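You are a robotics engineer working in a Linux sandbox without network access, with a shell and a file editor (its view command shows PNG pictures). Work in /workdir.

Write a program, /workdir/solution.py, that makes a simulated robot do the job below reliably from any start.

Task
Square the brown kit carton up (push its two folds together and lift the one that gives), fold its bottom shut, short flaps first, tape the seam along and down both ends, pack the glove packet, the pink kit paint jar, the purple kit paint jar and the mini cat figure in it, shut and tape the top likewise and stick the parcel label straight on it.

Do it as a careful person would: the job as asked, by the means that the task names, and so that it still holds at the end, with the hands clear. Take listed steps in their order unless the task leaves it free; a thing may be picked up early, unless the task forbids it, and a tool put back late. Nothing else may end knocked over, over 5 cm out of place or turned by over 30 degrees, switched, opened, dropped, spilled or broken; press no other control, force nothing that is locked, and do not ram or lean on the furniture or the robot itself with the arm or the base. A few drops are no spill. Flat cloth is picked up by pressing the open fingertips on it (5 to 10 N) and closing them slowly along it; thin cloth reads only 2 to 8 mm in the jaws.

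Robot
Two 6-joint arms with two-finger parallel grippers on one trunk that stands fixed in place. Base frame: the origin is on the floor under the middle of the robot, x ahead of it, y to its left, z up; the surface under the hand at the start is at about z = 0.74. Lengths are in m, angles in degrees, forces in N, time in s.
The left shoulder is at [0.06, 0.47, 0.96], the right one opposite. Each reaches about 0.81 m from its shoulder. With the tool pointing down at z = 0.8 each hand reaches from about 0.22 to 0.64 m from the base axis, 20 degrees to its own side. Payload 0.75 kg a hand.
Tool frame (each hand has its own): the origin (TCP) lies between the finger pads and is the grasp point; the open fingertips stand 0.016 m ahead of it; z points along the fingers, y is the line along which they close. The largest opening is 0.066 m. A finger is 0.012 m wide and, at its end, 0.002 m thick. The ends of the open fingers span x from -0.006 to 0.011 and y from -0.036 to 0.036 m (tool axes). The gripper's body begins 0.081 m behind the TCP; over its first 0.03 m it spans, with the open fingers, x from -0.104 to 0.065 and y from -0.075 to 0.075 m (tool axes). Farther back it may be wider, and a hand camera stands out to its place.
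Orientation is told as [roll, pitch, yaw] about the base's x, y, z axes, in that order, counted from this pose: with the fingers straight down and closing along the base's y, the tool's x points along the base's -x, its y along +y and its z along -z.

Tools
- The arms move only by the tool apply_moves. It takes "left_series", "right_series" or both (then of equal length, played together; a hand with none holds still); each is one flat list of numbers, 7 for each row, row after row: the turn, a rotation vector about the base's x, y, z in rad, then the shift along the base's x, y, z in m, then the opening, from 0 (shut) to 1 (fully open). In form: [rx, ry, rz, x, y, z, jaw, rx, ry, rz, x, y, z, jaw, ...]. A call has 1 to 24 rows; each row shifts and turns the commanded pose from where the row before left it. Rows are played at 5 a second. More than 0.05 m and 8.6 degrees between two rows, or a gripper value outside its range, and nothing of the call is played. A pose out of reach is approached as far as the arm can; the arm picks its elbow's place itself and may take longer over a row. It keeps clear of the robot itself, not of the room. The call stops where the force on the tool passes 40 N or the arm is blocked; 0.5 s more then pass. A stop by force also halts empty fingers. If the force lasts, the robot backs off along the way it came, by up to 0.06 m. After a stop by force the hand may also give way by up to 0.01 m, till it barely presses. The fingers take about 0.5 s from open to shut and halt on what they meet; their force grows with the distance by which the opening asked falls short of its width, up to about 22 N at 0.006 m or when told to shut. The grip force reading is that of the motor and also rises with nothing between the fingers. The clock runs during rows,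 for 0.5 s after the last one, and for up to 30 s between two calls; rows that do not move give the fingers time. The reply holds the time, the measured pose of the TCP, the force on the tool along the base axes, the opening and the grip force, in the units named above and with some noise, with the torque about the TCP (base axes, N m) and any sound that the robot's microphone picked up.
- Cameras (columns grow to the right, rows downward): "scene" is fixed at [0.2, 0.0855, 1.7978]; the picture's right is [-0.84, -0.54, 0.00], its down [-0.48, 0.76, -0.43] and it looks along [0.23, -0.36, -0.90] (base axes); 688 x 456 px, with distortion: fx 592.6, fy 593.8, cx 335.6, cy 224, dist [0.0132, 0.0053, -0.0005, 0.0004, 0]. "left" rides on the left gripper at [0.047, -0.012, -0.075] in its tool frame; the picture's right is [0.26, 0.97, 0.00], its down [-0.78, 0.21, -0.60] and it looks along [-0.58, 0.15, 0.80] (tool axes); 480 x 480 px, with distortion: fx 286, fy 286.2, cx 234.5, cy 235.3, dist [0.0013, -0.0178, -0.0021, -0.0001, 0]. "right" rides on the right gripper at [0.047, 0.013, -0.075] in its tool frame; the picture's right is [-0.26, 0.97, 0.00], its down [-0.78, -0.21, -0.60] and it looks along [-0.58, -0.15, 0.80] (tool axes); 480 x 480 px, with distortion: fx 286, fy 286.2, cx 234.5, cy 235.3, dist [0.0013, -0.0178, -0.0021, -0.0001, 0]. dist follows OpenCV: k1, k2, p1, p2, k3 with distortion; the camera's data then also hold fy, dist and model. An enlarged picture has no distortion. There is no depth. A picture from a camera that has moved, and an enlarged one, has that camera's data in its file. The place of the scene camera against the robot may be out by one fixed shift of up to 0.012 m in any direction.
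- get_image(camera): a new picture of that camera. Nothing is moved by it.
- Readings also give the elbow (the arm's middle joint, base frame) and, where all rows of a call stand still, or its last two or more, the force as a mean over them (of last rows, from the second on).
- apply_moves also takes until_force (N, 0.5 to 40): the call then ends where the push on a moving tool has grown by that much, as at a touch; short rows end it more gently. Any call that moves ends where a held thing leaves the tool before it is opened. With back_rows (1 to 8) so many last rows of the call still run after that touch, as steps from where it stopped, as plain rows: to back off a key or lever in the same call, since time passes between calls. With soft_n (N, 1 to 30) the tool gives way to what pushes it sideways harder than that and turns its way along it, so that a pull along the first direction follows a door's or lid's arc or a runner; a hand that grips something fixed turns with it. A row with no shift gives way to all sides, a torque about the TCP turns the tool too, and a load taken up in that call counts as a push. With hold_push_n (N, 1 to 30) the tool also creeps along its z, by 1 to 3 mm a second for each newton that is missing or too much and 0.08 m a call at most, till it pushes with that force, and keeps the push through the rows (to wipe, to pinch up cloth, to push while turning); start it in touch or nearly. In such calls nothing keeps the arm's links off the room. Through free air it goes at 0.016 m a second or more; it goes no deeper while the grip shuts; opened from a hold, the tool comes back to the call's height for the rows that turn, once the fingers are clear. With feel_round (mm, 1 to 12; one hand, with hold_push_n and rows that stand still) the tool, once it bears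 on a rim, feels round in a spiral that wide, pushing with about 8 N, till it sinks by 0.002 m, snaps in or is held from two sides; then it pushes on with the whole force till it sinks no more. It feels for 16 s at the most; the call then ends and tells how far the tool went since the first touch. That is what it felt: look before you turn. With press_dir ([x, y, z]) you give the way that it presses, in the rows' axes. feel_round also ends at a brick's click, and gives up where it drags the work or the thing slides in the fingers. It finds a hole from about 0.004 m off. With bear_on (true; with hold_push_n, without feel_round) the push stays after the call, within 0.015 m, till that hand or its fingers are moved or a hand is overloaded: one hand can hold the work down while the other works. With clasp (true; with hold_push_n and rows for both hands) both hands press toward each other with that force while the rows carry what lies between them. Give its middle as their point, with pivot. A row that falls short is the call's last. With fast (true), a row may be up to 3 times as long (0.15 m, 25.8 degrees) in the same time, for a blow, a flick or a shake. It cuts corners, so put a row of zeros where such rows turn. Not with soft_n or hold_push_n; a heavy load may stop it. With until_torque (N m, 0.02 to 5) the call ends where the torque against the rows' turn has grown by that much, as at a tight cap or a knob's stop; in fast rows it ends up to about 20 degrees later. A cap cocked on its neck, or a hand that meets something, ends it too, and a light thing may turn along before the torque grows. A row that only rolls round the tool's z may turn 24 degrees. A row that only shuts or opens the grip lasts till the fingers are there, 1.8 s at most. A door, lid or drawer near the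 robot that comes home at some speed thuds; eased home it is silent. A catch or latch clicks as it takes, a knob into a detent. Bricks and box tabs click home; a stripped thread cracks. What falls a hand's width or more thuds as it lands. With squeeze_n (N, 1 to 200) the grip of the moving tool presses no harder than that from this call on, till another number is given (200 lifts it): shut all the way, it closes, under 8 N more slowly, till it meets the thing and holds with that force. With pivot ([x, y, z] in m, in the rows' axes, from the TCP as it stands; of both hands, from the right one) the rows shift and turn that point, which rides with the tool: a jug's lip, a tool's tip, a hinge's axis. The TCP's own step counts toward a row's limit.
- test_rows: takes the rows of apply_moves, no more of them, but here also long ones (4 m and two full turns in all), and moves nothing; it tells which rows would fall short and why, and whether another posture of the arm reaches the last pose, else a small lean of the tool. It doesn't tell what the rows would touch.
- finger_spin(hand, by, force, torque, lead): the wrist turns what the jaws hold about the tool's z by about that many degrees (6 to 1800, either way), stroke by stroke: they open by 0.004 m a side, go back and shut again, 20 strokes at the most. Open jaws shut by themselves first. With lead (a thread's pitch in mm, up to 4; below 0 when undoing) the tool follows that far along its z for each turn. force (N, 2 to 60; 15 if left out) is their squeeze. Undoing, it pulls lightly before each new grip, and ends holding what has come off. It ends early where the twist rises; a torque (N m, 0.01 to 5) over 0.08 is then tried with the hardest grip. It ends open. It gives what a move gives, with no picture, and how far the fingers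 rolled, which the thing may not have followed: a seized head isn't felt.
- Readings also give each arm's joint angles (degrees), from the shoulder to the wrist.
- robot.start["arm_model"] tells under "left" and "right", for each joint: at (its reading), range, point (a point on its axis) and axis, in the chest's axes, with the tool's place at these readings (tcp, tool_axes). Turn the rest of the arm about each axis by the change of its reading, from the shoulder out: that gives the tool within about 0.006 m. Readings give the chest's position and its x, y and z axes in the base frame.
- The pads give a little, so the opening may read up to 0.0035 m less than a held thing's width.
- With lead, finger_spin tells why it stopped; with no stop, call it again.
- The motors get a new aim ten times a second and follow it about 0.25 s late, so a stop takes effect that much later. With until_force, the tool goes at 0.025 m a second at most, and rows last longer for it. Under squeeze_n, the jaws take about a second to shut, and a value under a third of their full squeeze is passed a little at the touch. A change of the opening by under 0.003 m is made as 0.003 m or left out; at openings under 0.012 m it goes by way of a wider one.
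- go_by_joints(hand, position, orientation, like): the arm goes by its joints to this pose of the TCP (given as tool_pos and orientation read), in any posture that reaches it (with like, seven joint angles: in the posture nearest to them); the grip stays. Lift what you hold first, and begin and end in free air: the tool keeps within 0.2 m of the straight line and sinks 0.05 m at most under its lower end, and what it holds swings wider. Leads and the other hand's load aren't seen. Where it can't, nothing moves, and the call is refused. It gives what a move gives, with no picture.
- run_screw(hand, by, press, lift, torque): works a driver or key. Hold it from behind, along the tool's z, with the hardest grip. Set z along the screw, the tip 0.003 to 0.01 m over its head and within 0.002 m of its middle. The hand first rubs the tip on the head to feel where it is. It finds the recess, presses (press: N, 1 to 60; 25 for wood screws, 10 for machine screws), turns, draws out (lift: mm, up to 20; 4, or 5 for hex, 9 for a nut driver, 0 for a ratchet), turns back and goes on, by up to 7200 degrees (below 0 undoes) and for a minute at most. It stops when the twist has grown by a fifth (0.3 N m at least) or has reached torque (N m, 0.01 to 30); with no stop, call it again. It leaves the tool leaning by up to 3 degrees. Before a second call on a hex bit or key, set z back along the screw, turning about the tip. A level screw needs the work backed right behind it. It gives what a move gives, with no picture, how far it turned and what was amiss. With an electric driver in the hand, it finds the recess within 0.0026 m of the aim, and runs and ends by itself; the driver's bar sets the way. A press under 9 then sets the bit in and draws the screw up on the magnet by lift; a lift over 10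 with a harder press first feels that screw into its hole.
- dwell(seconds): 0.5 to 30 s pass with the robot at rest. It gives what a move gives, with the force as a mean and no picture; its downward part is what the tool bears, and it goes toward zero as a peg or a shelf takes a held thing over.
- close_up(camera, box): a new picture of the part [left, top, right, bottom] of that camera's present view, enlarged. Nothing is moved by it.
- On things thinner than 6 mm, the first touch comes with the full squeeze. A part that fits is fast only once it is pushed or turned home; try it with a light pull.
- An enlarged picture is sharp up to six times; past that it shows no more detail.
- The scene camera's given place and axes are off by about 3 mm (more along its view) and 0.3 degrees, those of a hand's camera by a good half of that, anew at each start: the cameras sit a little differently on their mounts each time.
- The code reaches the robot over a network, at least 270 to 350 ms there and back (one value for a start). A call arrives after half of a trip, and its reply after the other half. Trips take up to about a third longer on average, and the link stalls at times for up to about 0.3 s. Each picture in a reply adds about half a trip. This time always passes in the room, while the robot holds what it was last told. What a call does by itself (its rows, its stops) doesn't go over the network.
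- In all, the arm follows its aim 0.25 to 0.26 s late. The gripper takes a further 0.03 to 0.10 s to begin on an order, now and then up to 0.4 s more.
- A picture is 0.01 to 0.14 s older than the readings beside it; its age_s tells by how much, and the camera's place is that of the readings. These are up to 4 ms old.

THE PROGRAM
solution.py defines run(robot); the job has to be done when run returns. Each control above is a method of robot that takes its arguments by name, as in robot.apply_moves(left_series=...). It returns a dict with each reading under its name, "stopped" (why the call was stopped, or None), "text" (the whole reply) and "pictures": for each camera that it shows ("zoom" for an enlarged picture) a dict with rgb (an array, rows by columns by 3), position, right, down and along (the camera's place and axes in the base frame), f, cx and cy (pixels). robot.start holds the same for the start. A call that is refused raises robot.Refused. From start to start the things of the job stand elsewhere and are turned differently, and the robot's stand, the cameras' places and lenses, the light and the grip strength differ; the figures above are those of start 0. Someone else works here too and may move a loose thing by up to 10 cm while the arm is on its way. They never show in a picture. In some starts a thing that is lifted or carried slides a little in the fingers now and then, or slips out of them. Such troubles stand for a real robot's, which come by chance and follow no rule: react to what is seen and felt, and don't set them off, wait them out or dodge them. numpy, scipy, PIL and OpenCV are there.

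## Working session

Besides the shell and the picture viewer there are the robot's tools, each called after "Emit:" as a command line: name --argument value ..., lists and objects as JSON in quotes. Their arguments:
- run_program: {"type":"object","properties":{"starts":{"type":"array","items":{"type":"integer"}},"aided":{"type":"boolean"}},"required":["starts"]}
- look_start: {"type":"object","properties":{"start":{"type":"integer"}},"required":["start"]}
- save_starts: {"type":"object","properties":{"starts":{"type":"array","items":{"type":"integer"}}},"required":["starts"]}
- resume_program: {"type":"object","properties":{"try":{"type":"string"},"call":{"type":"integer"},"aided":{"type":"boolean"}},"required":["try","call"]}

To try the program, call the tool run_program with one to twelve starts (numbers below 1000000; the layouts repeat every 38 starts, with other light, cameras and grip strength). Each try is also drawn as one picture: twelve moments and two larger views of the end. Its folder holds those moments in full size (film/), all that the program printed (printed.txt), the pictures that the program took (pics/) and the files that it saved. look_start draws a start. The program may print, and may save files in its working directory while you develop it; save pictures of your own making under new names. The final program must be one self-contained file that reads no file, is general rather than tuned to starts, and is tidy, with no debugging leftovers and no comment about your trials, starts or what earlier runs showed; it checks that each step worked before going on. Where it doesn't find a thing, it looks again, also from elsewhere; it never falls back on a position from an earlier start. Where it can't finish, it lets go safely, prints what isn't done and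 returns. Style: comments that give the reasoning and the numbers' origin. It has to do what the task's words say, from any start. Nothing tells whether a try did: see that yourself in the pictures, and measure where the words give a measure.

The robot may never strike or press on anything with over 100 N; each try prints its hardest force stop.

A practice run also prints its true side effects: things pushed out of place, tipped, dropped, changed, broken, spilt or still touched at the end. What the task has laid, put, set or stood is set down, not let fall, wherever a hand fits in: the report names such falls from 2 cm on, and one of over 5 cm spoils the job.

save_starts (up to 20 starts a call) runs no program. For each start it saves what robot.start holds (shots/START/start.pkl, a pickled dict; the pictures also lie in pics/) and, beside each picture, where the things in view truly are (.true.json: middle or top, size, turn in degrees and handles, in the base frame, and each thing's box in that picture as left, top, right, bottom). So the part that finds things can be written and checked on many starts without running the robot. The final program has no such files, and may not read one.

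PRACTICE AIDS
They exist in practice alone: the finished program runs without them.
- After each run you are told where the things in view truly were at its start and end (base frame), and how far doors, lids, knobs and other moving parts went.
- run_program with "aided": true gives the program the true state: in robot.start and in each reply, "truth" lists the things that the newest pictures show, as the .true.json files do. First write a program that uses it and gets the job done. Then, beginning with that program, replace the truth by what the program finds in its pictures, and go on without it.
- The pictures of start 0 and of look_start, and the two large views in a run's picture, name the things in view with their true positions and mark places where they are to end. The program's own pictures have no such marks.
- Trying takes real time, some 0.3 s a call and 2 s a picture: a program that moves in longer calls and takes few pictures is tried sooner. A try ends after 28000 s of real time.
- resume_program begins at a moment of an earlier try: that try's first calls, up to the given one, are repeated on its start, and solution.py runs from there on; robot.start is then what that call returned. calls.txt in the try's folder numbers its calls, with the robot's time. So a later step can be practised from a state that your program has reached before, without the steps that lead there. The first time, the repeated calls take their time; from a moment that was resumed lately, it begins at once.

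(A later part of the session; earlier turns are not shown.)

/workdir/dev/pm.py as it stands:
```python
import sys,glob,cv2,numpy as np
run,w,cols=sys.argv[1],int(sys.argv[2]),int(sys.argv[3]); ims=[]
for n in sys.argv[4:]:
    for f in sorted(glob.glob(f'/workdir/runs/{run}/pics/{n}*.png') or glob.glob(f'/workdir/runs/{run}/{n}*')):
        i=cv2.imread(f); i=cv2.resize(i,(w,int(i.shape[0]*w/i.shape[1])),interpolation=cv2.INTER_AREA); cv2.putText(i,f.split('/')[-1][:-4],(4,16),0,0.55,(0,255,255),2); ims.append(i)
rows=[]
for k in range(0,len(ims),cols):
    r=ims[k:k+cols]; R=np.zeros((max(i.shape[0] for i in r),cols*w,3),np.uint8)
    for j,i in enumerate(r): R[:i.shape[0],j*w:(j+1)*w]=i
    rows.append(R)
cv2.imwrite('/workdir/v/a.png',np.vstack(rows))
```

```bash
cd /workdir; cat src/i_tape.py; cat src/k_job.py
```

```text
# ---------------------------------------------------------------- taping
# The gun's frame lies in the middle of its roll: x points to its head, and z is up as it lies
# on the table. Its measures are from close-ups. The fingers lean by 45 degrees, so that a
# longer part of their pads bears on the handle and the gun doesn't droop. The hand's camera is
# toward the roll: that way the wrist can turn the gun from one end of the carton to the other.

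ROLLER, ROLLER_RADIUS, HANDLE = vec(0.105, -0.06, 0), 0.012, 0.022
GUN_HOLD = tool((-0.083, -0.0245, -0.01), X - Z, -Y)
GUN_POINTS = np.vstack([ring + z * Z for z in (-0.029, 0, 0.029) for ring in (0.054 * RING, ROLLER + 0.012 * RING[::3])]
                       + [np.linspace((-0.06, y, z), (-0.187, y, z), 10) for y in (-0.035, -0.012) for z in (-0.015, 0.015)]
                       + [np.linspace((0.04, -0.01, z), (0.094, -0.033, z), 5) for z in (-0.029, 0.029)])
# The faces that the tape runs over: where the roller's axle is at the end's upper edge or the
# seam's middle, the way along the face, and its outward normal.
END = -(LENGTH / 2 + BOARD + ROLLER_RADIUS) * X, Z, -X
SEAM = (BOARD + ROLLER_RADIUS) * Z, X, Z
# The loose tape between the roll and the roller, 48 mm wide, and the table on either side of it.
LOOSE_TAPE = [('orange', weight, np.vstack([np.linspace((0.07, -0.003, z), (0.11, -0.048, z), 15) for z in np.r_[zs, -zs]]))
              for weight, zs in ((1, np.arange(0.001, 0.024, 0.002)), (-1, np.arange(0.025, 0.04, 0.002)))]
# How far the hand is held off its aim against an end, at about 0.5 N to the millimetre, and how far
# aside it aims. The tape needs 3 N and takes within 14 mm of the middle, so further tries lie to either side.
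END_TRIES = (0.01, -0.002), (0.012, -0.011), (0.012, 0.007), (0.014, -0.006)
UPRIGHT_GUN = 80  # at this slope the fingers are right over the roller
GUN_END, GUN_LENGTH = vec(-0.163, -0.0235, 0), 0.28  # a spot near the handle's end, and how far the head is from there
GUN_WAIST = vec(-0.1, -0.0235, 0)  # from here on the handle is free of the plate on all four sides
GUN_SPOT = standing(0.47, -0.56, TABLE + LOOKS[GUN][0], -5)  # within easy reach, and clear of the carton and the leaflet


class Taper(Packer):
    gun_home = None  # where the gun has to go back to, while it is away from there
    end_tries = 0  # how often the tape has failed to take on this end

    def gun_grip(self, place):
        """The gun's pose once it is gripped there. The wrist has its stop where the gun points straight
        away from the shoulder. Such a gun is gripped a few degrees askew, and the jaws turn it."""
        def reached(place):
            track = [self.right.joints_for(shifted(place @ GUN_HOLD, rise * Z), 0.005) for rise in (0.08, -0.005)]
            return all(q is not None and abs(q[3]) < 172 for q in track) and abs(track[0][3] - track[1][3]) < 90

        places = [turned(place, Z, turn, at(place, GUN_HOLD[:3, 3])) for turn in sorted(range(-12, 13), key=abs)]
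        return next(filter(reached, places), place)

    def gun_below(self):
        place = self.right.tcp @ inv(self.hold)
        return standing(*place[:2, 3], GUN_SPOT[2, 3], heading(place[:3, 0]))

    def lay_gun(self, goal):
        """A gun that stands on edge, leans on something or lies far out is taken by the upright sides of
        its handle, with the fingers as steep as need be. From its edge the hand can roll it by 50 degrees
        before it meets the table; that is twice what it takes for the gun to settle on its plate."""
        def reached(place, steeper, roll, turns):
            hold = turned(tool(GUN_WAIST - 0.005 * Z, rot(Y, steeper) @ (X - Z), -Y), X, up + roll, GUN_WAIST)
            paths = ([shifted(T, 0.1 * Z), T] for turn in turns for T in [turned(place @ hold, Z, turn)])
            return next((path for path in paths if self.rate('right', [path], self.around([GUN]), OPENING)[0] > 0.003), [])

        frame = self.places[GUN]
        up = max((0, 90, -90), key=lambda roll: (frame[:3, :3] @ rot(X, roll))[2, 2])
        goal = goal @ pose(R=rot(X, -up * 40 / 90))
        goal = shifted(goal, (TABLE - at(goal, GUN_POINTS)[:, 2].min()) * Z)
        ways = (reached(frame, steeper, roll, (0, 8, -8)) + reached(goal, steeper, 0, (0, 15, -15, 30, 45))
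                for roll in (0, 15, -15, 30, -30) for steeper in (0, 20, 45, 65))
        way = next((way for way in ways if len(way) == 4), None)
        if way is None:
            raise Trouble('the tape gun is out of reach')
        above, grip, over, put = way
        self.travel('right', above, self.around(), OPENING)
        self.settle('right')
        if self.descend('right', grip):
            self.grip('right', 0, rest=3, squeeze_n=200)
        if 0.018 < self.right.width < 0.04 and self.move({'right': above}, speed=0.08):
            self.hold = inv(self.places.pop(GUN)) @ grip
            self.right.load = at(inv(self.hold), GUN_POINTS)
            with suppress(Trouble):
                if self.travel('right', over, self.around()):
                    self.move({'right': shifted(put, 0.01 * Z)}, speed=0.06)
            with suppress(Trouble):
                self.lower(['right'], 3, 0.15 * (self.right.width > 0.015))
            self.right.load, self.places[GUN] = np.zeros((0, 3)), self.gun_below()
        self.grip('right', OPENING, rest=2)
        self.back_off('right', by=0.07, astride=True)
        self.find_again(GUN)

    def turn_gun_over(self, goal):
        """A gun that lies upside down is lifted by the end of its handle, in a light grip that lets it
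        swing down. It is then laid down on its other face, in an arc about its head."""
        def on_end(frame, lean, ahead=0.0, rise=0.0):
            return tool(at(frame, GUN_END + ahead * X) + rise * Z, frame[:3, 0] * sin(lean) - Z * cos(lean), frame[:3, 1])

        def lifting(lean, turn):
            place = turned(self.places[GUN], Z, turn, at(self.places[GUN], GUN_END))
            return [on_end(place, lean, rise=rise) for rise in (GUN_LENGTH + 0.03, 0.07, 0)]

        top, above, grip = lifting(*self.best('right', lifting, product((0, 15, -15, 30, -30), (0, 10, -10)), self.around([GUN]), 0.05))
        self.travel('right', above, self.around(), 0.05)
        self.settle('right')
        if self.descend('right', grip):
            self.grip('right', 0, rest=3, squeeze_n=12)
        if abs(self.right.width - HANDLE) < 0.004 and self.move({'right': top}, speed=0.08) and self.right.width > 0.015:
            del self.places[GUN]
            self.right.load = np.vstack([0.06 * RING[::3] + depth * Z for depth in (0.12, 0.2, GUN_LENGTH)])
            with suppress(Trouble):
                self.travel('right', on_end(goal, 0, 0.1, GUN_LENGTH + 0.03), self.around())
                arc = [on_end(goal, min(45, 15 + slope), GUN_LENGTH * (1 - cos(slope)), GUN_LENGTH * sin(slope)) for slope in range(90, -1, -10)]
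                self.move({'right': [shifted(arc[0], 0.03 * Z)] + arc}, speed=0.06, turn=20)
            self.right.load, self.places[GUN] = np.zeros((0, 3)), goal
        self.grip('right', 0.05, rest=2)
        self.back_off('right', by=0.07)
        self.find_again(GUN)

    def lift_gun(self):
        """Tries to take the gun where it is seen to lie. Gives its pose if that worked."""
        above = shifted(self.gun_grip(self.places[GUN]) @ GUN_HOLD, 0.07 * Z)
        if self.rate('right', [[above]], self.around([GUN]), 0.05)[0] < 0:
            return None
        self.travel('right', above, self.around([GUN]), 0.05)
        self.settle('right')
        if self.check_place('right', GUN) is None:
            return None
        place = self.gun_grip(self.places[GUN])
        T = place @ GUN_HOLD
        q = self.right.joints_for(T, 0.005)
        if q is None or abs(q[3] - self.right.aim[3]) > 90:  # the wrist has to go round the other way
            return None
        self.move({'right': shifted(T, 0.05 * Z)})
        self.settle('right')
        if self.descend('right', T):
            self.grip('right', 0.028, rest=1)
            self.grip('right', 0, rest=3, squeeze_n=200)
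            if self.shift('right', 0.08 * Z) and abs(self.right.width - HANDLE) < 0.004:
                del self.places[GUN]
                self.hold, self.right.load = turned(GUN_HOLD, Y, -3), at(inv(GUN_HOLD), GUN_POINTS)
                return place
            if self.right.width > 0.015:
                self.move({'right': T}, speed=0.05)
        self.grip('right', 0.05, rest=2)
        self.move({'right': shifted(T, 0.08 * Z)})
        return None

    def take_gun(self):
        """A gun that doesn't lie on its plate, or can't be taken where it is, is first laid where it can."""
        home, misses = self.places[GUN] if self.gun_home is None else self.gun_home, 0
        if GUN not in self.places:  # it has slipped out of the fingers
            self.places[GUN] = self.gun_lost
            self.find_again(GUN)
        for _ in range(12):
            if toppled(self.places[GUN]) or misses == 3:
                self.gun_home, misses = self.gun_grip(home), 0
                (self.turn_gun_over if self.places[GUN][2, 2] < -0.5 else self.lay_gun)(GUN_SPOT)
                continue
            place, misses = self.lift_gun(), misses + 1
            if place is not None:
                if self.gun_home is None:  # the small errors of putting it down must not add up
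                    self.gun_home = self.gun_grip(home) if norm((place - home)[:2, 3]) < 0.03 else place
                return
        raise Trouble('the tape gun cannot be picked up')

    def sight_gun(self):
        """The gun droops in the jaws by 1 to 6 degrees as it is lifted, and each degree takes its
        roller 3 mm aside. Held at the far end, it mostly shows that to the scene camera."""
        view = self.look_down(at(self.right.tcp @ inv(self.hold), ROLLER), 0.12)
        for T, size in self.box.parts():  # the strip on the carton would pass for the gun's
            view.hide(at(T, CORNERS * size), 2)
        holds = [turned(GUN_HOLD, Y, droop) for droop in np.arange(-20, 10, 0.25)]
        scores, shares = np.transpose([likeness([view], LOOSE_TAPE, self.right.tcp @ inv(hold)) for hold in holds])
        if scores.max() > 0.5 and shares[scores.argmax()] > 0.4:
            self.hold = holds[scores.argmax()]
            self.right.load = at(inv(self.hold), GUN_POINTS)

    def check_gun(self):
        if self.right.width < 0.015:
            self.right.load, self.gun_lost = np.zeros((0, 3)), self.gun_below()
            raise Trouble('the tape gun has slipped out of the fingers')

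    def return_gun(self):
        T = self.gun_home @ self.hold
        self.travel('right', shifted(T, 0.07 * Z), self.around())
        self.check_gun()
        self.settle('right')
        self.move({'right': shifted(T, 0.012 * Z)}, speed=0.05)
        self.lower(['right'], 3, 0.012)
        self.grip('right', 0.05, rest=2)
        self.right.load = np.zeros((0, 3))
        self.places[GUN], self.gun_home = self.gun_home, None
        self.shift('right', 0.07 * Z)

    def move_gun(self, place):
        self.gun_home = self.gun_grip(place)
        self.insist(lambda: (self.take_gun(), self.return_gun()), lambda: self.gun_home is None, 'the tape gun cannot be moved')

    def withdraw(self):
        if len(self.right.load) and self.gun_home is not None:
            self.move({'right': shifted(self.right.tcp, 0.06 * Z)}, speed=0.06)
            self.let_go('left')
            self.go_home('left')
            self.return_gun()
        super().withdraw()

    def hold_seam(self):
        """Presses both long flaps shut near their near end, with one finger on each."""
        box, axes = self.box, self.box.frame[:3, :3]

        def tips(angle):
            return box.on_flap('left', angle, 0.058, -0.06), box.on_flap('right', angle, 0.058, 0.06)

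        def place(lean, sign, angle, rise=0.0):
            return fingers(np.mean(tips(angle), 0) + rise * Z, -axes @ (Z + X * tan(lean)), sign * axes @ Y)

        way = self.best('left', lambda *way: [place(*way, 50, 0.03), place(*way, 90)],
                        product((30, 40, 46), (1, -1)), self.around(SIDES), 0.05)
        self.travel('left', place(*way, 50, 0.03), self.around(), 0.064)
        self.settle('left')
        for angle, rise in ((53, 0), (65, 0), (78, 0), (90, 0), (90, -0.015)):
            self.move({'left': place(*way, angle, rise)}, speed=0.05, jaws={'left': norm(np.subtract(*tips(angle))) - 0.002})
        box.flaps.update(left=90, right=90)

    def gun_on(self, face, along, slope, off=0.0):
        """The tool's pose with the roller that far along a face and off it; slope is the angle by
        which the handle rises from the direction of the near end."""
        origin, way, out = face
        axle = origin + way * along + out * off
        # Low on a wall the gun has to be steeper: that keeps its roll 1 cm off the table.
        slope = min(slope, 120 + (at(self.box.frame, axle)[2] - TABLE) / 0.0021)
        handle = X * cos(slope) + Z * sin(slope)
        R = np.column_stack([-handle, np.cross(handle, Y), Y])
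        return self.box.frame @ pose(axle - R @ ROLLER, R) @ self.hold

    def roll(self, face, along, slope, off):
        """Goes there, makes up for the lag along the face and gives the sounds that were heard."""
        T = self.gun_on(face, along, slope, off)
        # Pressed down, the gun leans aside by a third as much, unseen by the motors.
        T = shifted(T, self.box.frame[:3, 1] * (self.aside + (face is SEAM) * min(off, 0) / 3))
        self.move({'right': shifted(T, self.extra)}, speed=0.06)
        self.check_gun()
        self.short = at(T @ inv(self.hold), ROLLER) - at(self.right.tcp @ inv(self.hold), ROLLER)
        out = self.box.frame[:3, :3] @ face[2]
        self.extra = self.extra + 0.6 * (self.short - out * (out @ self.short) * (off < 0.01))
        self.extra *= min(1, 0.015 / max(norm(self.extra), 1e-9))
        sounds, self.heard = self.heard, []
        return sounds

    def tape_up(self, slope):
        """Tapes up the end, which takes three rips, and round its edge."""
        width = self.right.width
        for _ in END_TRIES:
            bearing, self.aside = END_TRIES[self.end_tries % len(END_TRIES)]
            press, rips = bearing + 0.002, 0
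            self.roll(END, -0.052, slope, 0.015)
            if self.right.width > width + 0.0006:  # the gun has twisted in the jaws, and has to be gripped anew
                break
            for along in np.r_[-0.052, -0.052, np.arange(-0.052, 0.035, 0.007)]:
                for sound in self.roll(END, along, slope, -press):
                    rips = rips + 1 if sound == 'rip' else 0
                if rips >= 3:
                    self.roll(END, along + 0.02, slope, -press)
                    self.roll(END, along + 0.048, min(slope, 140), -0.008)
                    self.end_tries = 0
                    return
                press = np.clip(press + 0.7 * (bearing - self.short @ self.box.frame[:3, 0]), bearing - 0.003, bearing + 0.009)
< truncated lines 258-350 >
..., [place])
        if self.box.flaps['near'] < 30:
            # Pushed next to the wall that is held, the first flap squares the carton instead of shearing it.
            self.box.frame = self.box.frame @ pose(-X * sin(self.box.skew) * WIDTH / 2)
            self.box.skew = 0
            # The held flap is bent outward, or the short one would jam on it as the carton gives.
            self.move({'right': self.box.hinge('left', -8) @ inv(self.box.hinge('left', self.box.flaps['left'])) @ self.right.goal})
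            self.box.flaps['left'] = -8
            self.fold('left', 'near', [0, 15, 30, 45, 60, 75, 90, 100], 0.063, (15, 5), -0.061 * Y)
        self.fold_short('left', 'near', 162, -0.03 * Y)
        self.let_go('right')
        self.box.flaps['left'] = 0

    def shut_bottom(self):
        def far():
            self.pinch('left', 'right', leans=(-24, -12, -34))
            self.fold_short('right', 'far', 157)
            self.let_go('left')

        # The first flap comes back up by 10 degrees when the second one is pressed in.
        self.insist(self.begin_bottom, lambda: isinstance(self.box, Box) and self.short_shut('near', spare=8), 'a short bottom flap does not stay shut')
        self.insist(far, lambda: self.short_shut('far'), 'a short bottom flap does not stay shut')

    def station(self, z):
        """The place for taping, as near the middle as the things on the table let the carton turn."""
        x, ring = max(TAPING[0], self.front + 0.09), 0.142 * RING
        places = [standing(x - nearer, TAPING[1] - aside, z, TAPING[2]) for aside in (0, 0.015, 0.03, 0.05) for nearer in (0, 0.015)]
        return max(places, key=lambda K: min(gap(ring + (*K[:2, 3], TABLE + 0.03), self.things()), 0.01))

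    def tape_end(self, station, within):
        def step():
            self.place_box(station, within=within)
            self.take_gun()
            self.tape()
            laid.append(True)
            self.return_gun()

        laid = []
        self.insist(step, lambda: laid and self.seam_taped(), 'the tape does not hold', 4)
        if self.gun_home is not None:  # it has slipped on its way back, and may not be needed again
            with suppress(Trouble):
                self.move_gun(self.gun_home)

    def seal(self):
        """The gun only works up the end that is far from the left arm. So the carton is turned
        round after one strip, and a second one laps over the first."""
        station = self.station(self.box.frame[2, 3])
        self.insist(lambda: (self.place_box(station), self.fold_long()), lambda: min(self.box.flaps[name] for name in LONG) > 37,
                    'the long flaps do not fold', **dict.fromkeys(LONG, range(-62, 80, 4)))
        self.tape_end(station, 0.04)  # it is hard to slide exactly while its flaps stand ajar
        self.box.frame = self.box.frame @ pose(R=rot(Z, 180))
        self.tape_end(station, 0.02)

    def clasp(self, side, frame, pitch, off):
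        """The open tool with its fingertips on a long wall; frame lies between the two hands."""
        out = SIDES[side][0]
        return frame @ fingers(out * (WIDTH / 2 + BOARD + off), -out * cos(pitch) - Z * sin(pitch), X if side == 'left' else -X)

    def flip_stations(self, frame):
        """The frames between the hands as the carton goes over, each with the fingers' pitch. They
        always point down by 12 degrees at the table, to keep the hands off it, and never by more."""
        start = frame @ pose(-CLASP * Z)
        (x, y), yaw = frame[:2, 3], heading(frame[:3, 0])
        middle = standing(x + 0.02, y, 0.92, yaw)
        end = standing(x + 0.01, y, UPRIGHT - HEIGHT + CLASP + 0.008, yaw) @ pose(R=rot(Y, 180))
        rolls = [(middle @ pose(R=rot(Y, roll)), 12 * cos(roll)) for roll in range(0, 181, 15)]
        return [(start, 12), (shifted(start, 0.02 * Z), 12)] + rolls + [(end, -12)]

    def approach(self, side, frame):
        return [self.clasp(side, frame @ pose((rise - CLASP) * Z), 12, 0.02) for rise in (0.07, 0)]

    def flip_room(self, frame):
        stations = self.flip_stations(frame)
        paths = {side: self.approach(side, frame) + [self.clasp(side, *station, 0) for station in stations[3::3]]
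                 + [self.clasp(side, *stations[-1], 0.03)] for side in HANDS}
        return min(self.rate(side, [path], self.things(), 0.06)[0] for side, path in paths.items())

    def swivel(self):
        def step():
            places = [standing(x, y, UPSIDE_DOWN, yaw) for yaw in (178, 190) for x in (0.38, 0.36, 0.34) for y in (-0.12, -0.14)]
            if max(map(self.flip_room, places)) < 0.008:
                self.park_gun()
            self.slide_box(max(places, key=lambda K: min(self.flip_room(K), 0.015)))

        self.insist(step, lambda: abs(wrap(heading(self.box.frame[:3, 0]) - 184)) < 16 and self.flip_room(self.box.frame) > 0.004,
                    'there is no room to turn the carton over', 5)

    def flip(self):
        stations = self.flip_stations(self.box.frame)
        for side in HANDS:
            self.travel(side, self.approach(side, self.box.frame)[0], self.around(), 0.06)
        self.move({side: self.approach(side, self.box.frame)[1] for side in HANDS})
        self.settle(*HANDS)
        self.move({side: self.clasp(side, *stations[0], -0.009) for side in HANDS}, speed=0.04)
        self.move({side: [self.clasp(side, *station, -0.009) for station in stations[1:]] for side in HANDS}, speed=0.08, turn=25)
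        self.lower(HANDS, 2.5, 0.02)
        self.move({side: self.clasp(side, shifted(stations[-1][0], -0.006 * Z), -12, 0.03) for side in HANDS}, speed=0.04)
        self.box = Box(standing(*stations[-1][0][:2, 3], UPRIGHT, heading(self.box.frame[:3, 0])))
        self.find_box()

    def fill(self):
        self.insist(self.splay, lambda: max(self.box.flaps[name] for name in LONG) < -35, 'the long flaps do not hang outward',
                    **dict.fromkeys(LONG, range(-60, 5, 4)))
        taping = self.station(UPRIGHT)
        self.place_box(taping, self.work_place(UPRIGHT)[1])
        self.pack()
        self.place_box(taping)

    def shut_top(self):
        def step():
            self.pinch('left', 'left')
            for name in ('far', 'near'):
                if not self.short_shut(name):
                    self.fold_short('right', name, 152)
            self.let_go('left')

        self.insist(step, lambda: self.short_shut('far', 'near'), 'a short top flap does not stay shut')

    def on_label(self, frame, tilt, sign, aside, hanging):
        """The left tool on the free end of a label that runs along the frame's y. A hanging label
        follows the pads, so the fingers are then turned aside within their plane."""
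        T = frame @ fingers(0 * X, Y * cos(tilt) - Z * sin(tilt), sign * Z)
        return turned(T, sign * T[:3, 1] if hanging else Z, aside, frame[:3, 3])

    def take_label(self):
        """Peels the label off by the end that juts out, and holds it over the carton."""
        def path(*way):
            T = self.on_label(self.places[FEEDER] @ pose((0, 0.016 - LABEL_LENGTH / 2, 0)), *way, False)
            peeled = shifted(T, 0.06 * (Z - self.places[FEEDER][:3, 1]))
            return [shifted(peeled, 0.08 * Z), peeled, shifted(T, -0.045 * T[:3, 2]), T]

        def can_lay(way):  # also if the label should turn in the fingers
            self.label_hold = way[1:]
            return all(self.can_lay(pose(R=rot(Z, turn))) for turn in (-5, 5, 0))

        for attempt in range(5):
            groups = [list(filter(can_lay, product((20, 30), (1, -1), [aside]))) for aside in (0, -20, 20, -40, 40, -60)]
            if not attempt and max(self.rate('left', [path(*way) for way in group], self.around([FEEDER]), 0.025)[0] for group in groups) < 0.004:
                self.place_box(self.station(UPRIGHT), within=0.012)
                continue
            way = self.prefer('left', path, groups, self.around([FEEDER]), 0.025)
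            self.travel('left', path(*way)[2], self.around(), 0.025)
            if self.check_place(None, FEEDER) is None:
                continue
            lifted, peeled, before, grip = path(*way)
            self.move({'left': before})
            self.settle('left')
            self.descend('left', grip, 0.04)
            self.grip('left', 0, rest=3, squeeze_n=200)
            self.move({'left': peeled}, speed=0.04)
            self.move({'left': lifted})
            self.label_hold = way[1:]
            self.left.load = at(inv(self.laying(32, 20, up=0.04)) @ self.box.frame @ HANGING, rectangle(-0.04, 0.04, -0.06, 0.06, 0, 0.012))
            self.travel('left', self.laying(32, 20, up=0.04), self.around())
            # Seen from low down, the label in the hand may cover the feeder and pass for one that is still there.
            feeder = self.places[FEEDER][:3, 3]
            if (self.match(FEEDER, [self.look_down(feeder, 0.13)], feeder, 0.02)[0] < SURE[FEEDER]
                    or self.find_label(self.look_down(self.box.frame[:3, 3], 0.22), BENT_LABEL, self.box.frame @ HANGING)[0] > 0.45):
                self.places[EMPTY] = self.places.pop(FEEDER)
                return
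            self.left.load = np.zeros((0, 3))
        raise Trouble('the label does not come off its feeder')

    def laying(self, angle, tilt, radius=0.096, up=0.0, back=0.0):
        """The left tool with the label rising at that angle from where its far end belongs."""
        tip = LABEL_SPOT + vec(radius * cos(angle) + back - LABEL_LENGTH / 2, 0, radius * sin(angle) + 0.003 + up)
        return self.on_label(self.box.frame @ self.label_fix @ standing(*tip, 90), tilt, *self.label_hold, True)

    def can_lay(self, fix):
        """Adopts this correction of the hand's poses over the carton, and tells whether they are reached."""
        self.label_fix = fix
        poses = [self.laying(32, 20, up=0.04), self.laying(1, 26), self.laying(1, 26, up=0.03, back=0.09)]
        return self.rate('left', [poses], self.things())[0] > 0.002

    def find_label(self, view, pattern, near):
        score = lambda T: likeness([view], pattern, T)[0]
        offsets = product(*[np.arange(-0.018, 0.019, 0.006)] * 2, range(-20, 21, 4))
        guesses = sorted((slid(near, p) for p in offsets), key=score)[-3:]
        label = max((refine(score, guess, 3) for guess in guesses), key=score)
        return score(label), label

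    def aim_label(self):
        """The label may have turned in the fingers, and the carton may have been moved."""
        for _ in range(3):
            self.settle('left')
            view, frame, fix = self.look_down(self.box.frame[:3, 3], 0.22), self.box.frame, self.label_fix
            score, label = self.find_label(view, BENT_LABEL, frame @ HANGING)
            sight = self.sight(view)
            box = sight.fit([self.box], {})
            if sight.believes(box) and sight.score(box) > sight.score(self.box) + 0.3:
                self.box = box
            if score > 0.35:  # its place along the carton hardly matters, and depends on how it hangs
                miss = inv(HANGING) @ inv(frame) @ label
                label = frame @ HANGING @ pose(miss[:3, 3] * X, miss[:3, :3])
                wanted = HANGING @ inv(label) @ frame @ fix
                any(self.can_lay(between(fix, wanted, share)) for share in (1, 0.6, 0.3, 0))
            T = self.laying(32, 20, up=0.04)
            if norm((T - self.left.goal)[:3, 3]) < 0.003 and norm(turn_between(T, self.left.goal)) < 0.025:
                return
            self.travel('left', T, self.around())

    def stick_label(self):
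        """The label hangs by 35 degrees, so its far end touches first and it is laid down about that.
        The right hand holds it while the left one draws its finger from the glue, and presses it on."""
        def dab(lean, aside, turn, x, rise):
            return self.box.frame @ fingers(LABEL_SPOT + vec(x, 0, rise), -(Z + Y * tan(lean) - X * tan(aside)), rot(Z, turn) @ X)

        self.aim_label()
        self.settle('left')
        self.left.load = np.zeros((0, 3))
        self.move({'left': [self.laying(*step) for step in ((32, 20, 0.094), (20, 22, 0.095), (10, 24), (1, 26))]}, speed=0.035)
        way = self.best('right', lambda *way: [dab(*way, -0.02, 0.04), dab(*way, -0.02, 0.015)],
                        product((10, 25, 35), (0, 15, 30), range(0, 360, 45)), self.around(LONG))
        self.travel('right', dab(*way, -0.02, 0.03), self.around(), 0)
        self.settle('right')
        self.move({'right': dab(*way, -0.02, -0.008)}, speed=0.04)
        self.grip('left', 0.012, rest=2)
        self.move({'left': [self.laying(1, 26, up=0.007, back=back) for back in (0.012, 0.03)]}, speed=0.02)
        self.move({'left': self.laying(1, 26, up=0.03, back=0.09)})
        presses = [(x, rise) for x in (0.015, 0.045, -0.045) for rise in (0.015, -0.008, 0.015)]
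        self.move({'right': [dab(*way, *spot) for spot in [(-0.02, 0.015)] + presses + [(-0.045, 0.05)]]}, speed=0.04)
        self.find_box()
        self.check_label()

    def check_label(self):
        spot = self.box.frame @ standing(*LABEL_SPOT, 90)
        score, label = self.find_label(self.overview, LABEL, spot)
        if score < 0.25 or abs(wrap(heading(label[:3, 0]) - heading(spot[:3, 0]))) > 6:
            raise Trouble('the label is not seen to lie straight on the carton')

    def give_up(self):
        """Sets down what the hands hold and takes them out of the way, as far as that can be done."""
        def set_down():
            for side, arm in self.arms.items():
                if len(arm.load) and (side == 'left' or self.gun_home is None):
                    self.lower([side], 2, 0.25)
                    self.release(side, OPENING)

        for step in (set_down, self.withdraw, self.put_back, lambda: self.go_home(*HANDS)):
            with suppress(Exception):
                step()


def run(robot):
    job = Job(robot)
    stages = [('finding the things', [job.survey]),
              ('squaring the carton up', [job.make_room, job.square_up]),
              ('folding its bottom shut', [job.shut_bottom]),
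              ('taping the bottom', [job.seal]),
              ('packing the four things', [job.swivel, job.flip, job.fill]),
              ('shutting and taping the top', [job.shut_top, job.seal]),
              ('sticking the label on straight', [job.take_label, job.stick_label]),
              ('putting back what was moved aside', [job.put_back])]
    for done, (_, steps) in enumerate(stages):
        try:
            for step in steps:
                step()
        except Exception as trouble:  # whatever the cause, the hands have to let go
            job.give_up()
            print(f"Stopped: {trouble}. Not done: {', '.join(name for name, _ in stages[done:])}.")
            return
    print('The carton is packed, taped and labelled.')
```

View /workdir/v/b.png

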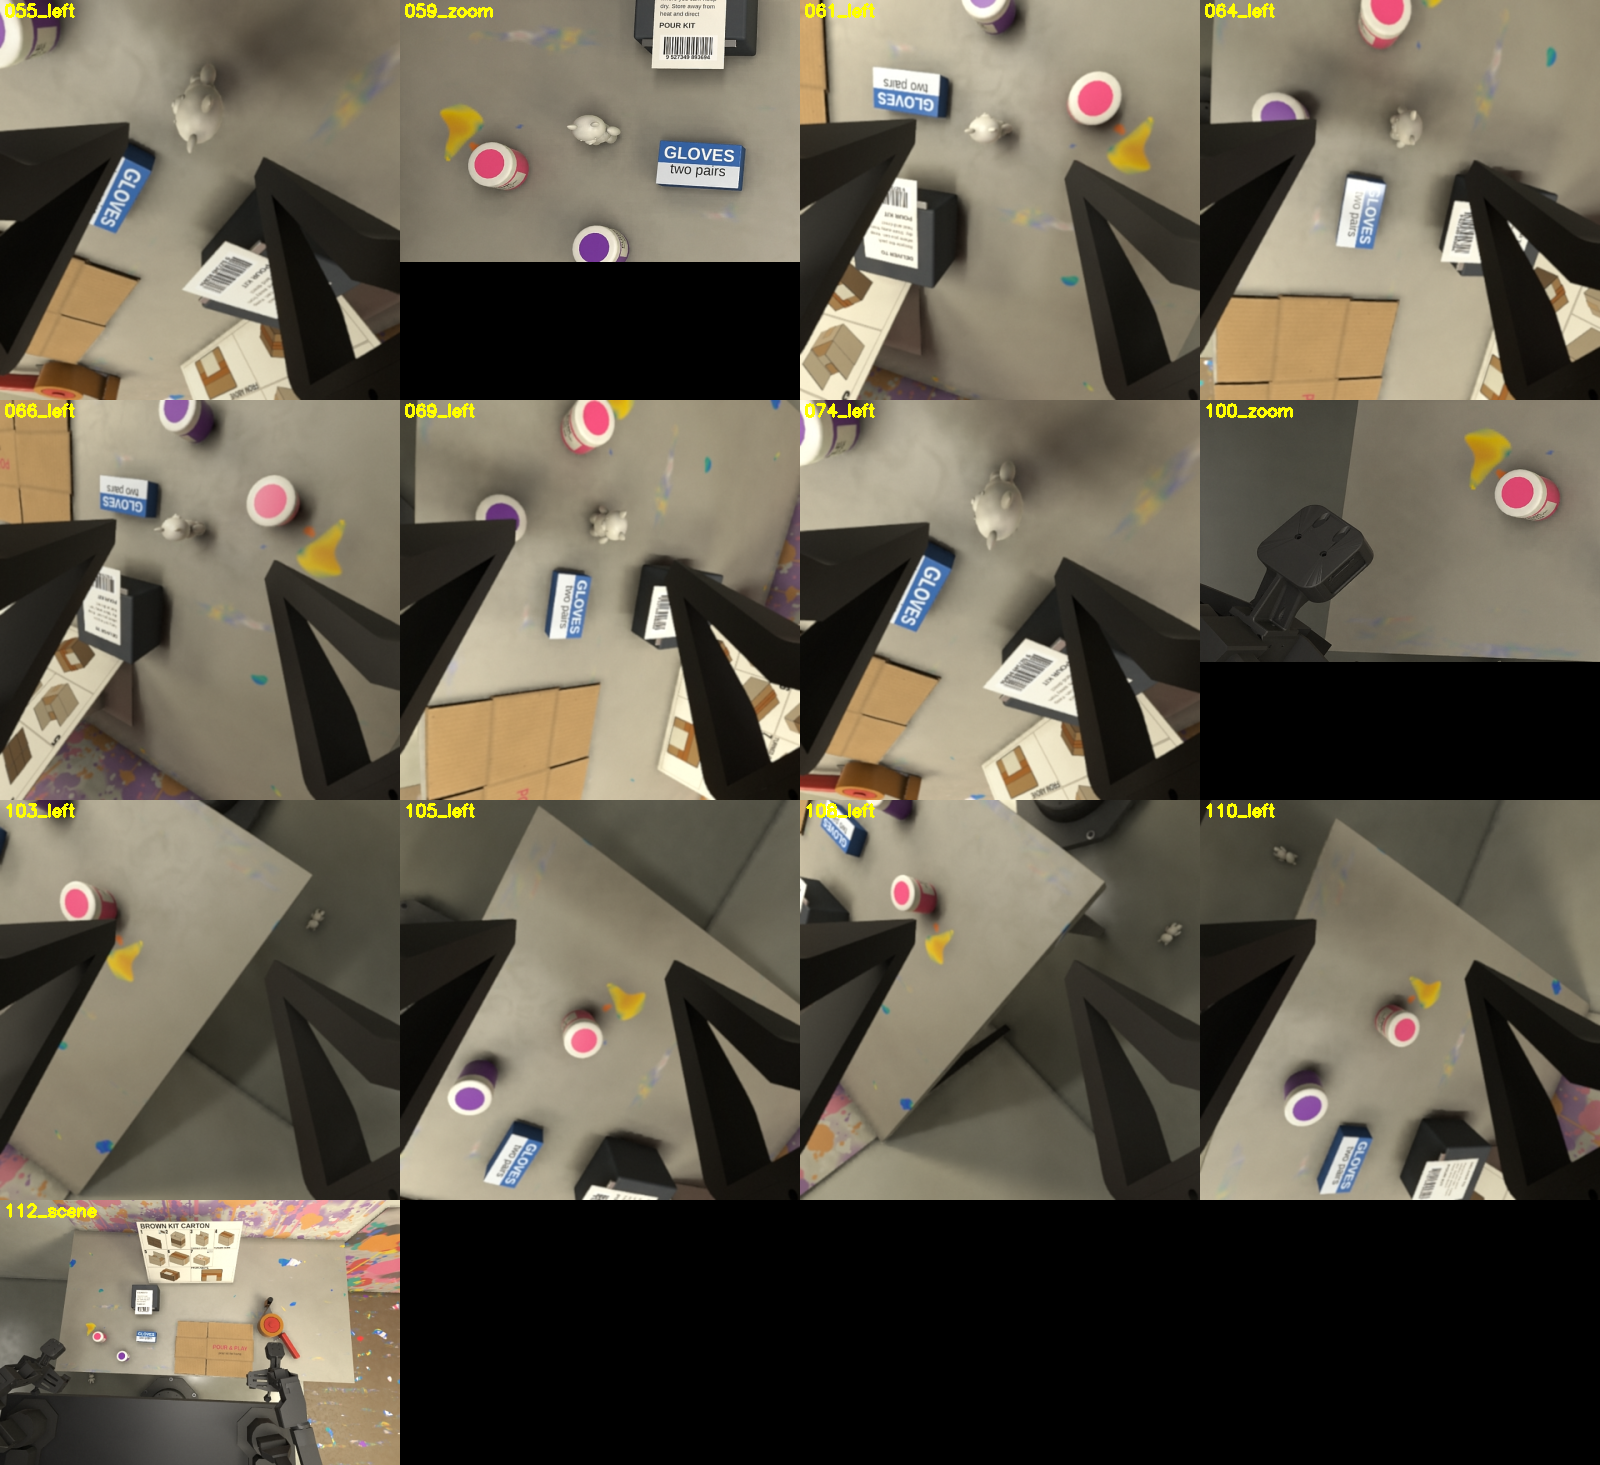

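```bash
cd /workdir; python3 dev/pm.py 137_start286 600 3 408 461 513 530 601 617 634 656 671; sed -n 255,330p src/i_tape.py
```

```text
                    self.end_tries = 0
                    return
                press = np.clip(press + 0.7 * (bearing - self.short @ self.box.frame[:3, 0]), bearing - 0.003, bearing + 0.009)
            self.roll(END, 0.045, slope, 0.02)
            self.end_tries += 1
        raise Trouble('the tape does not stick to the end of the carton')

    def tape_seam(self, start, end):
        """Rolls along with the hand held 10 mm off its aim, which is 5 to 15 N. Where the tape snaps
        or stays silent, it goes back, aims aside and presses harder; such a patch has a snap of its own."""
        for patch, (bearing, aside) in enumerate(((0.01, 0), (0.012, -0.008), (0.013, 0.014))):
            good, press, self.aside = start, bearing - 0.002, self.aside + aside
            for along in np.r_[start, np.linspace(start, end, int((end - start) / 0.009) + 2)]:
                sounds = self.roll(SEAM, along, UPRIGHT_GUN, -press)
                press = np.clip(press + 0.7 * (bearing + self.short[2]), bearing - 0.005, bearing + 0.006)
                if along > good + 0.04 or 'snap' in sounds and not (patch and along < start + 0.01):
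                    break
                good = along if sounds else good
            else:
                return
            start = max(good - 0.035, -0.108)
            self.shift('right', 0.028 * Z)
            self.roll(SEAM, start, UPRIGHT_GUN, 0.012)
        raise Trouble('the tape does not stick to the seam')

    def tape(self):
        """Lays one strip up the far end and along the seam. Its way is checked by ear: it rips once
        for each 2 cm that stick, and snaps where it starts anew after a gap."""
        def room(slope):
            path = [self.gun_on(END, along, slope) for along in (0.02, -0.03, -0.055)]
            return self.rate('right', [path], self.things(), self.right.width, [self.homes['left']], 0.008)[0]

        # The flatter the gun points at the wall, the less the push turns it in the jaws.
        slope, self.extra = max((155, 149, 142, 135, 128, 121), key=room), np.zeros(3)
        self.travel('right', self.gun_on(END, -0.052, slope, 0.025), self.around())
        self.check_gun()
        self.settle('right')
        self.sight_gun()
        self.hold_seam()
        self.heard = []
        self.tape_up(slope)
        self.roll(SEAM, -0.1, 110, 0.025)
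        self.roll(SEAM, -0.099, UPRIGHT_GUN, 0.012)
        self.tape_seam(-0.099, -0.01)
        # The tape and the roller now hold the flaps, and the left hand can give up the seam.
        self.back_off('left', by=0.05)
        self.go_home('left')
        self.tape_seam(-0.01, 0.1)
        self.shift('right', 0.045 * Z)  # the blade cuts the tape as the gun leaves

    def seam_taped(self):
        """A seam that has sprung open fits the picture better with its flaps ajar, by 0.35 or more; a shut
        one by 0.17 at the most. On the tape the board looks lighter or redder than beside it."""
        def band(*ys):
            points = [[(x, sign * y, BOARD) for x in np.linspace(-0.1, 0.08, 90)] for y in ys for sign in (1, -1)]
            colours, seen = self.overview.look_up(self.overview.colours, at(self.box.frame, np.array(points)))
            return (colours @ (1, 2, 0)).reshape(4, 9, 10).mean((0, 2)), seen.reshape(4, 9, 10).min((0, 2)) > 0.5

        sight, ajar = self.sight(self.overview), copy(self.box)
        ajar.flaps = dict(ajar.flaps, left=53, right=53)
        ajar = sight.fit([ajar], {})
        if sight.score(ajar) > sight.score(self.box) + 0.26:
            self.box = ajar
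        (on, seen), (beside, seen_too) = band(0.013, 0.017), band(0.032, 0.036)
        return min(self.box.flaps[name] for name in LONG) > 75 and ((on - beside)[seen & seen_too] < 0.03).sum() <= 1
```

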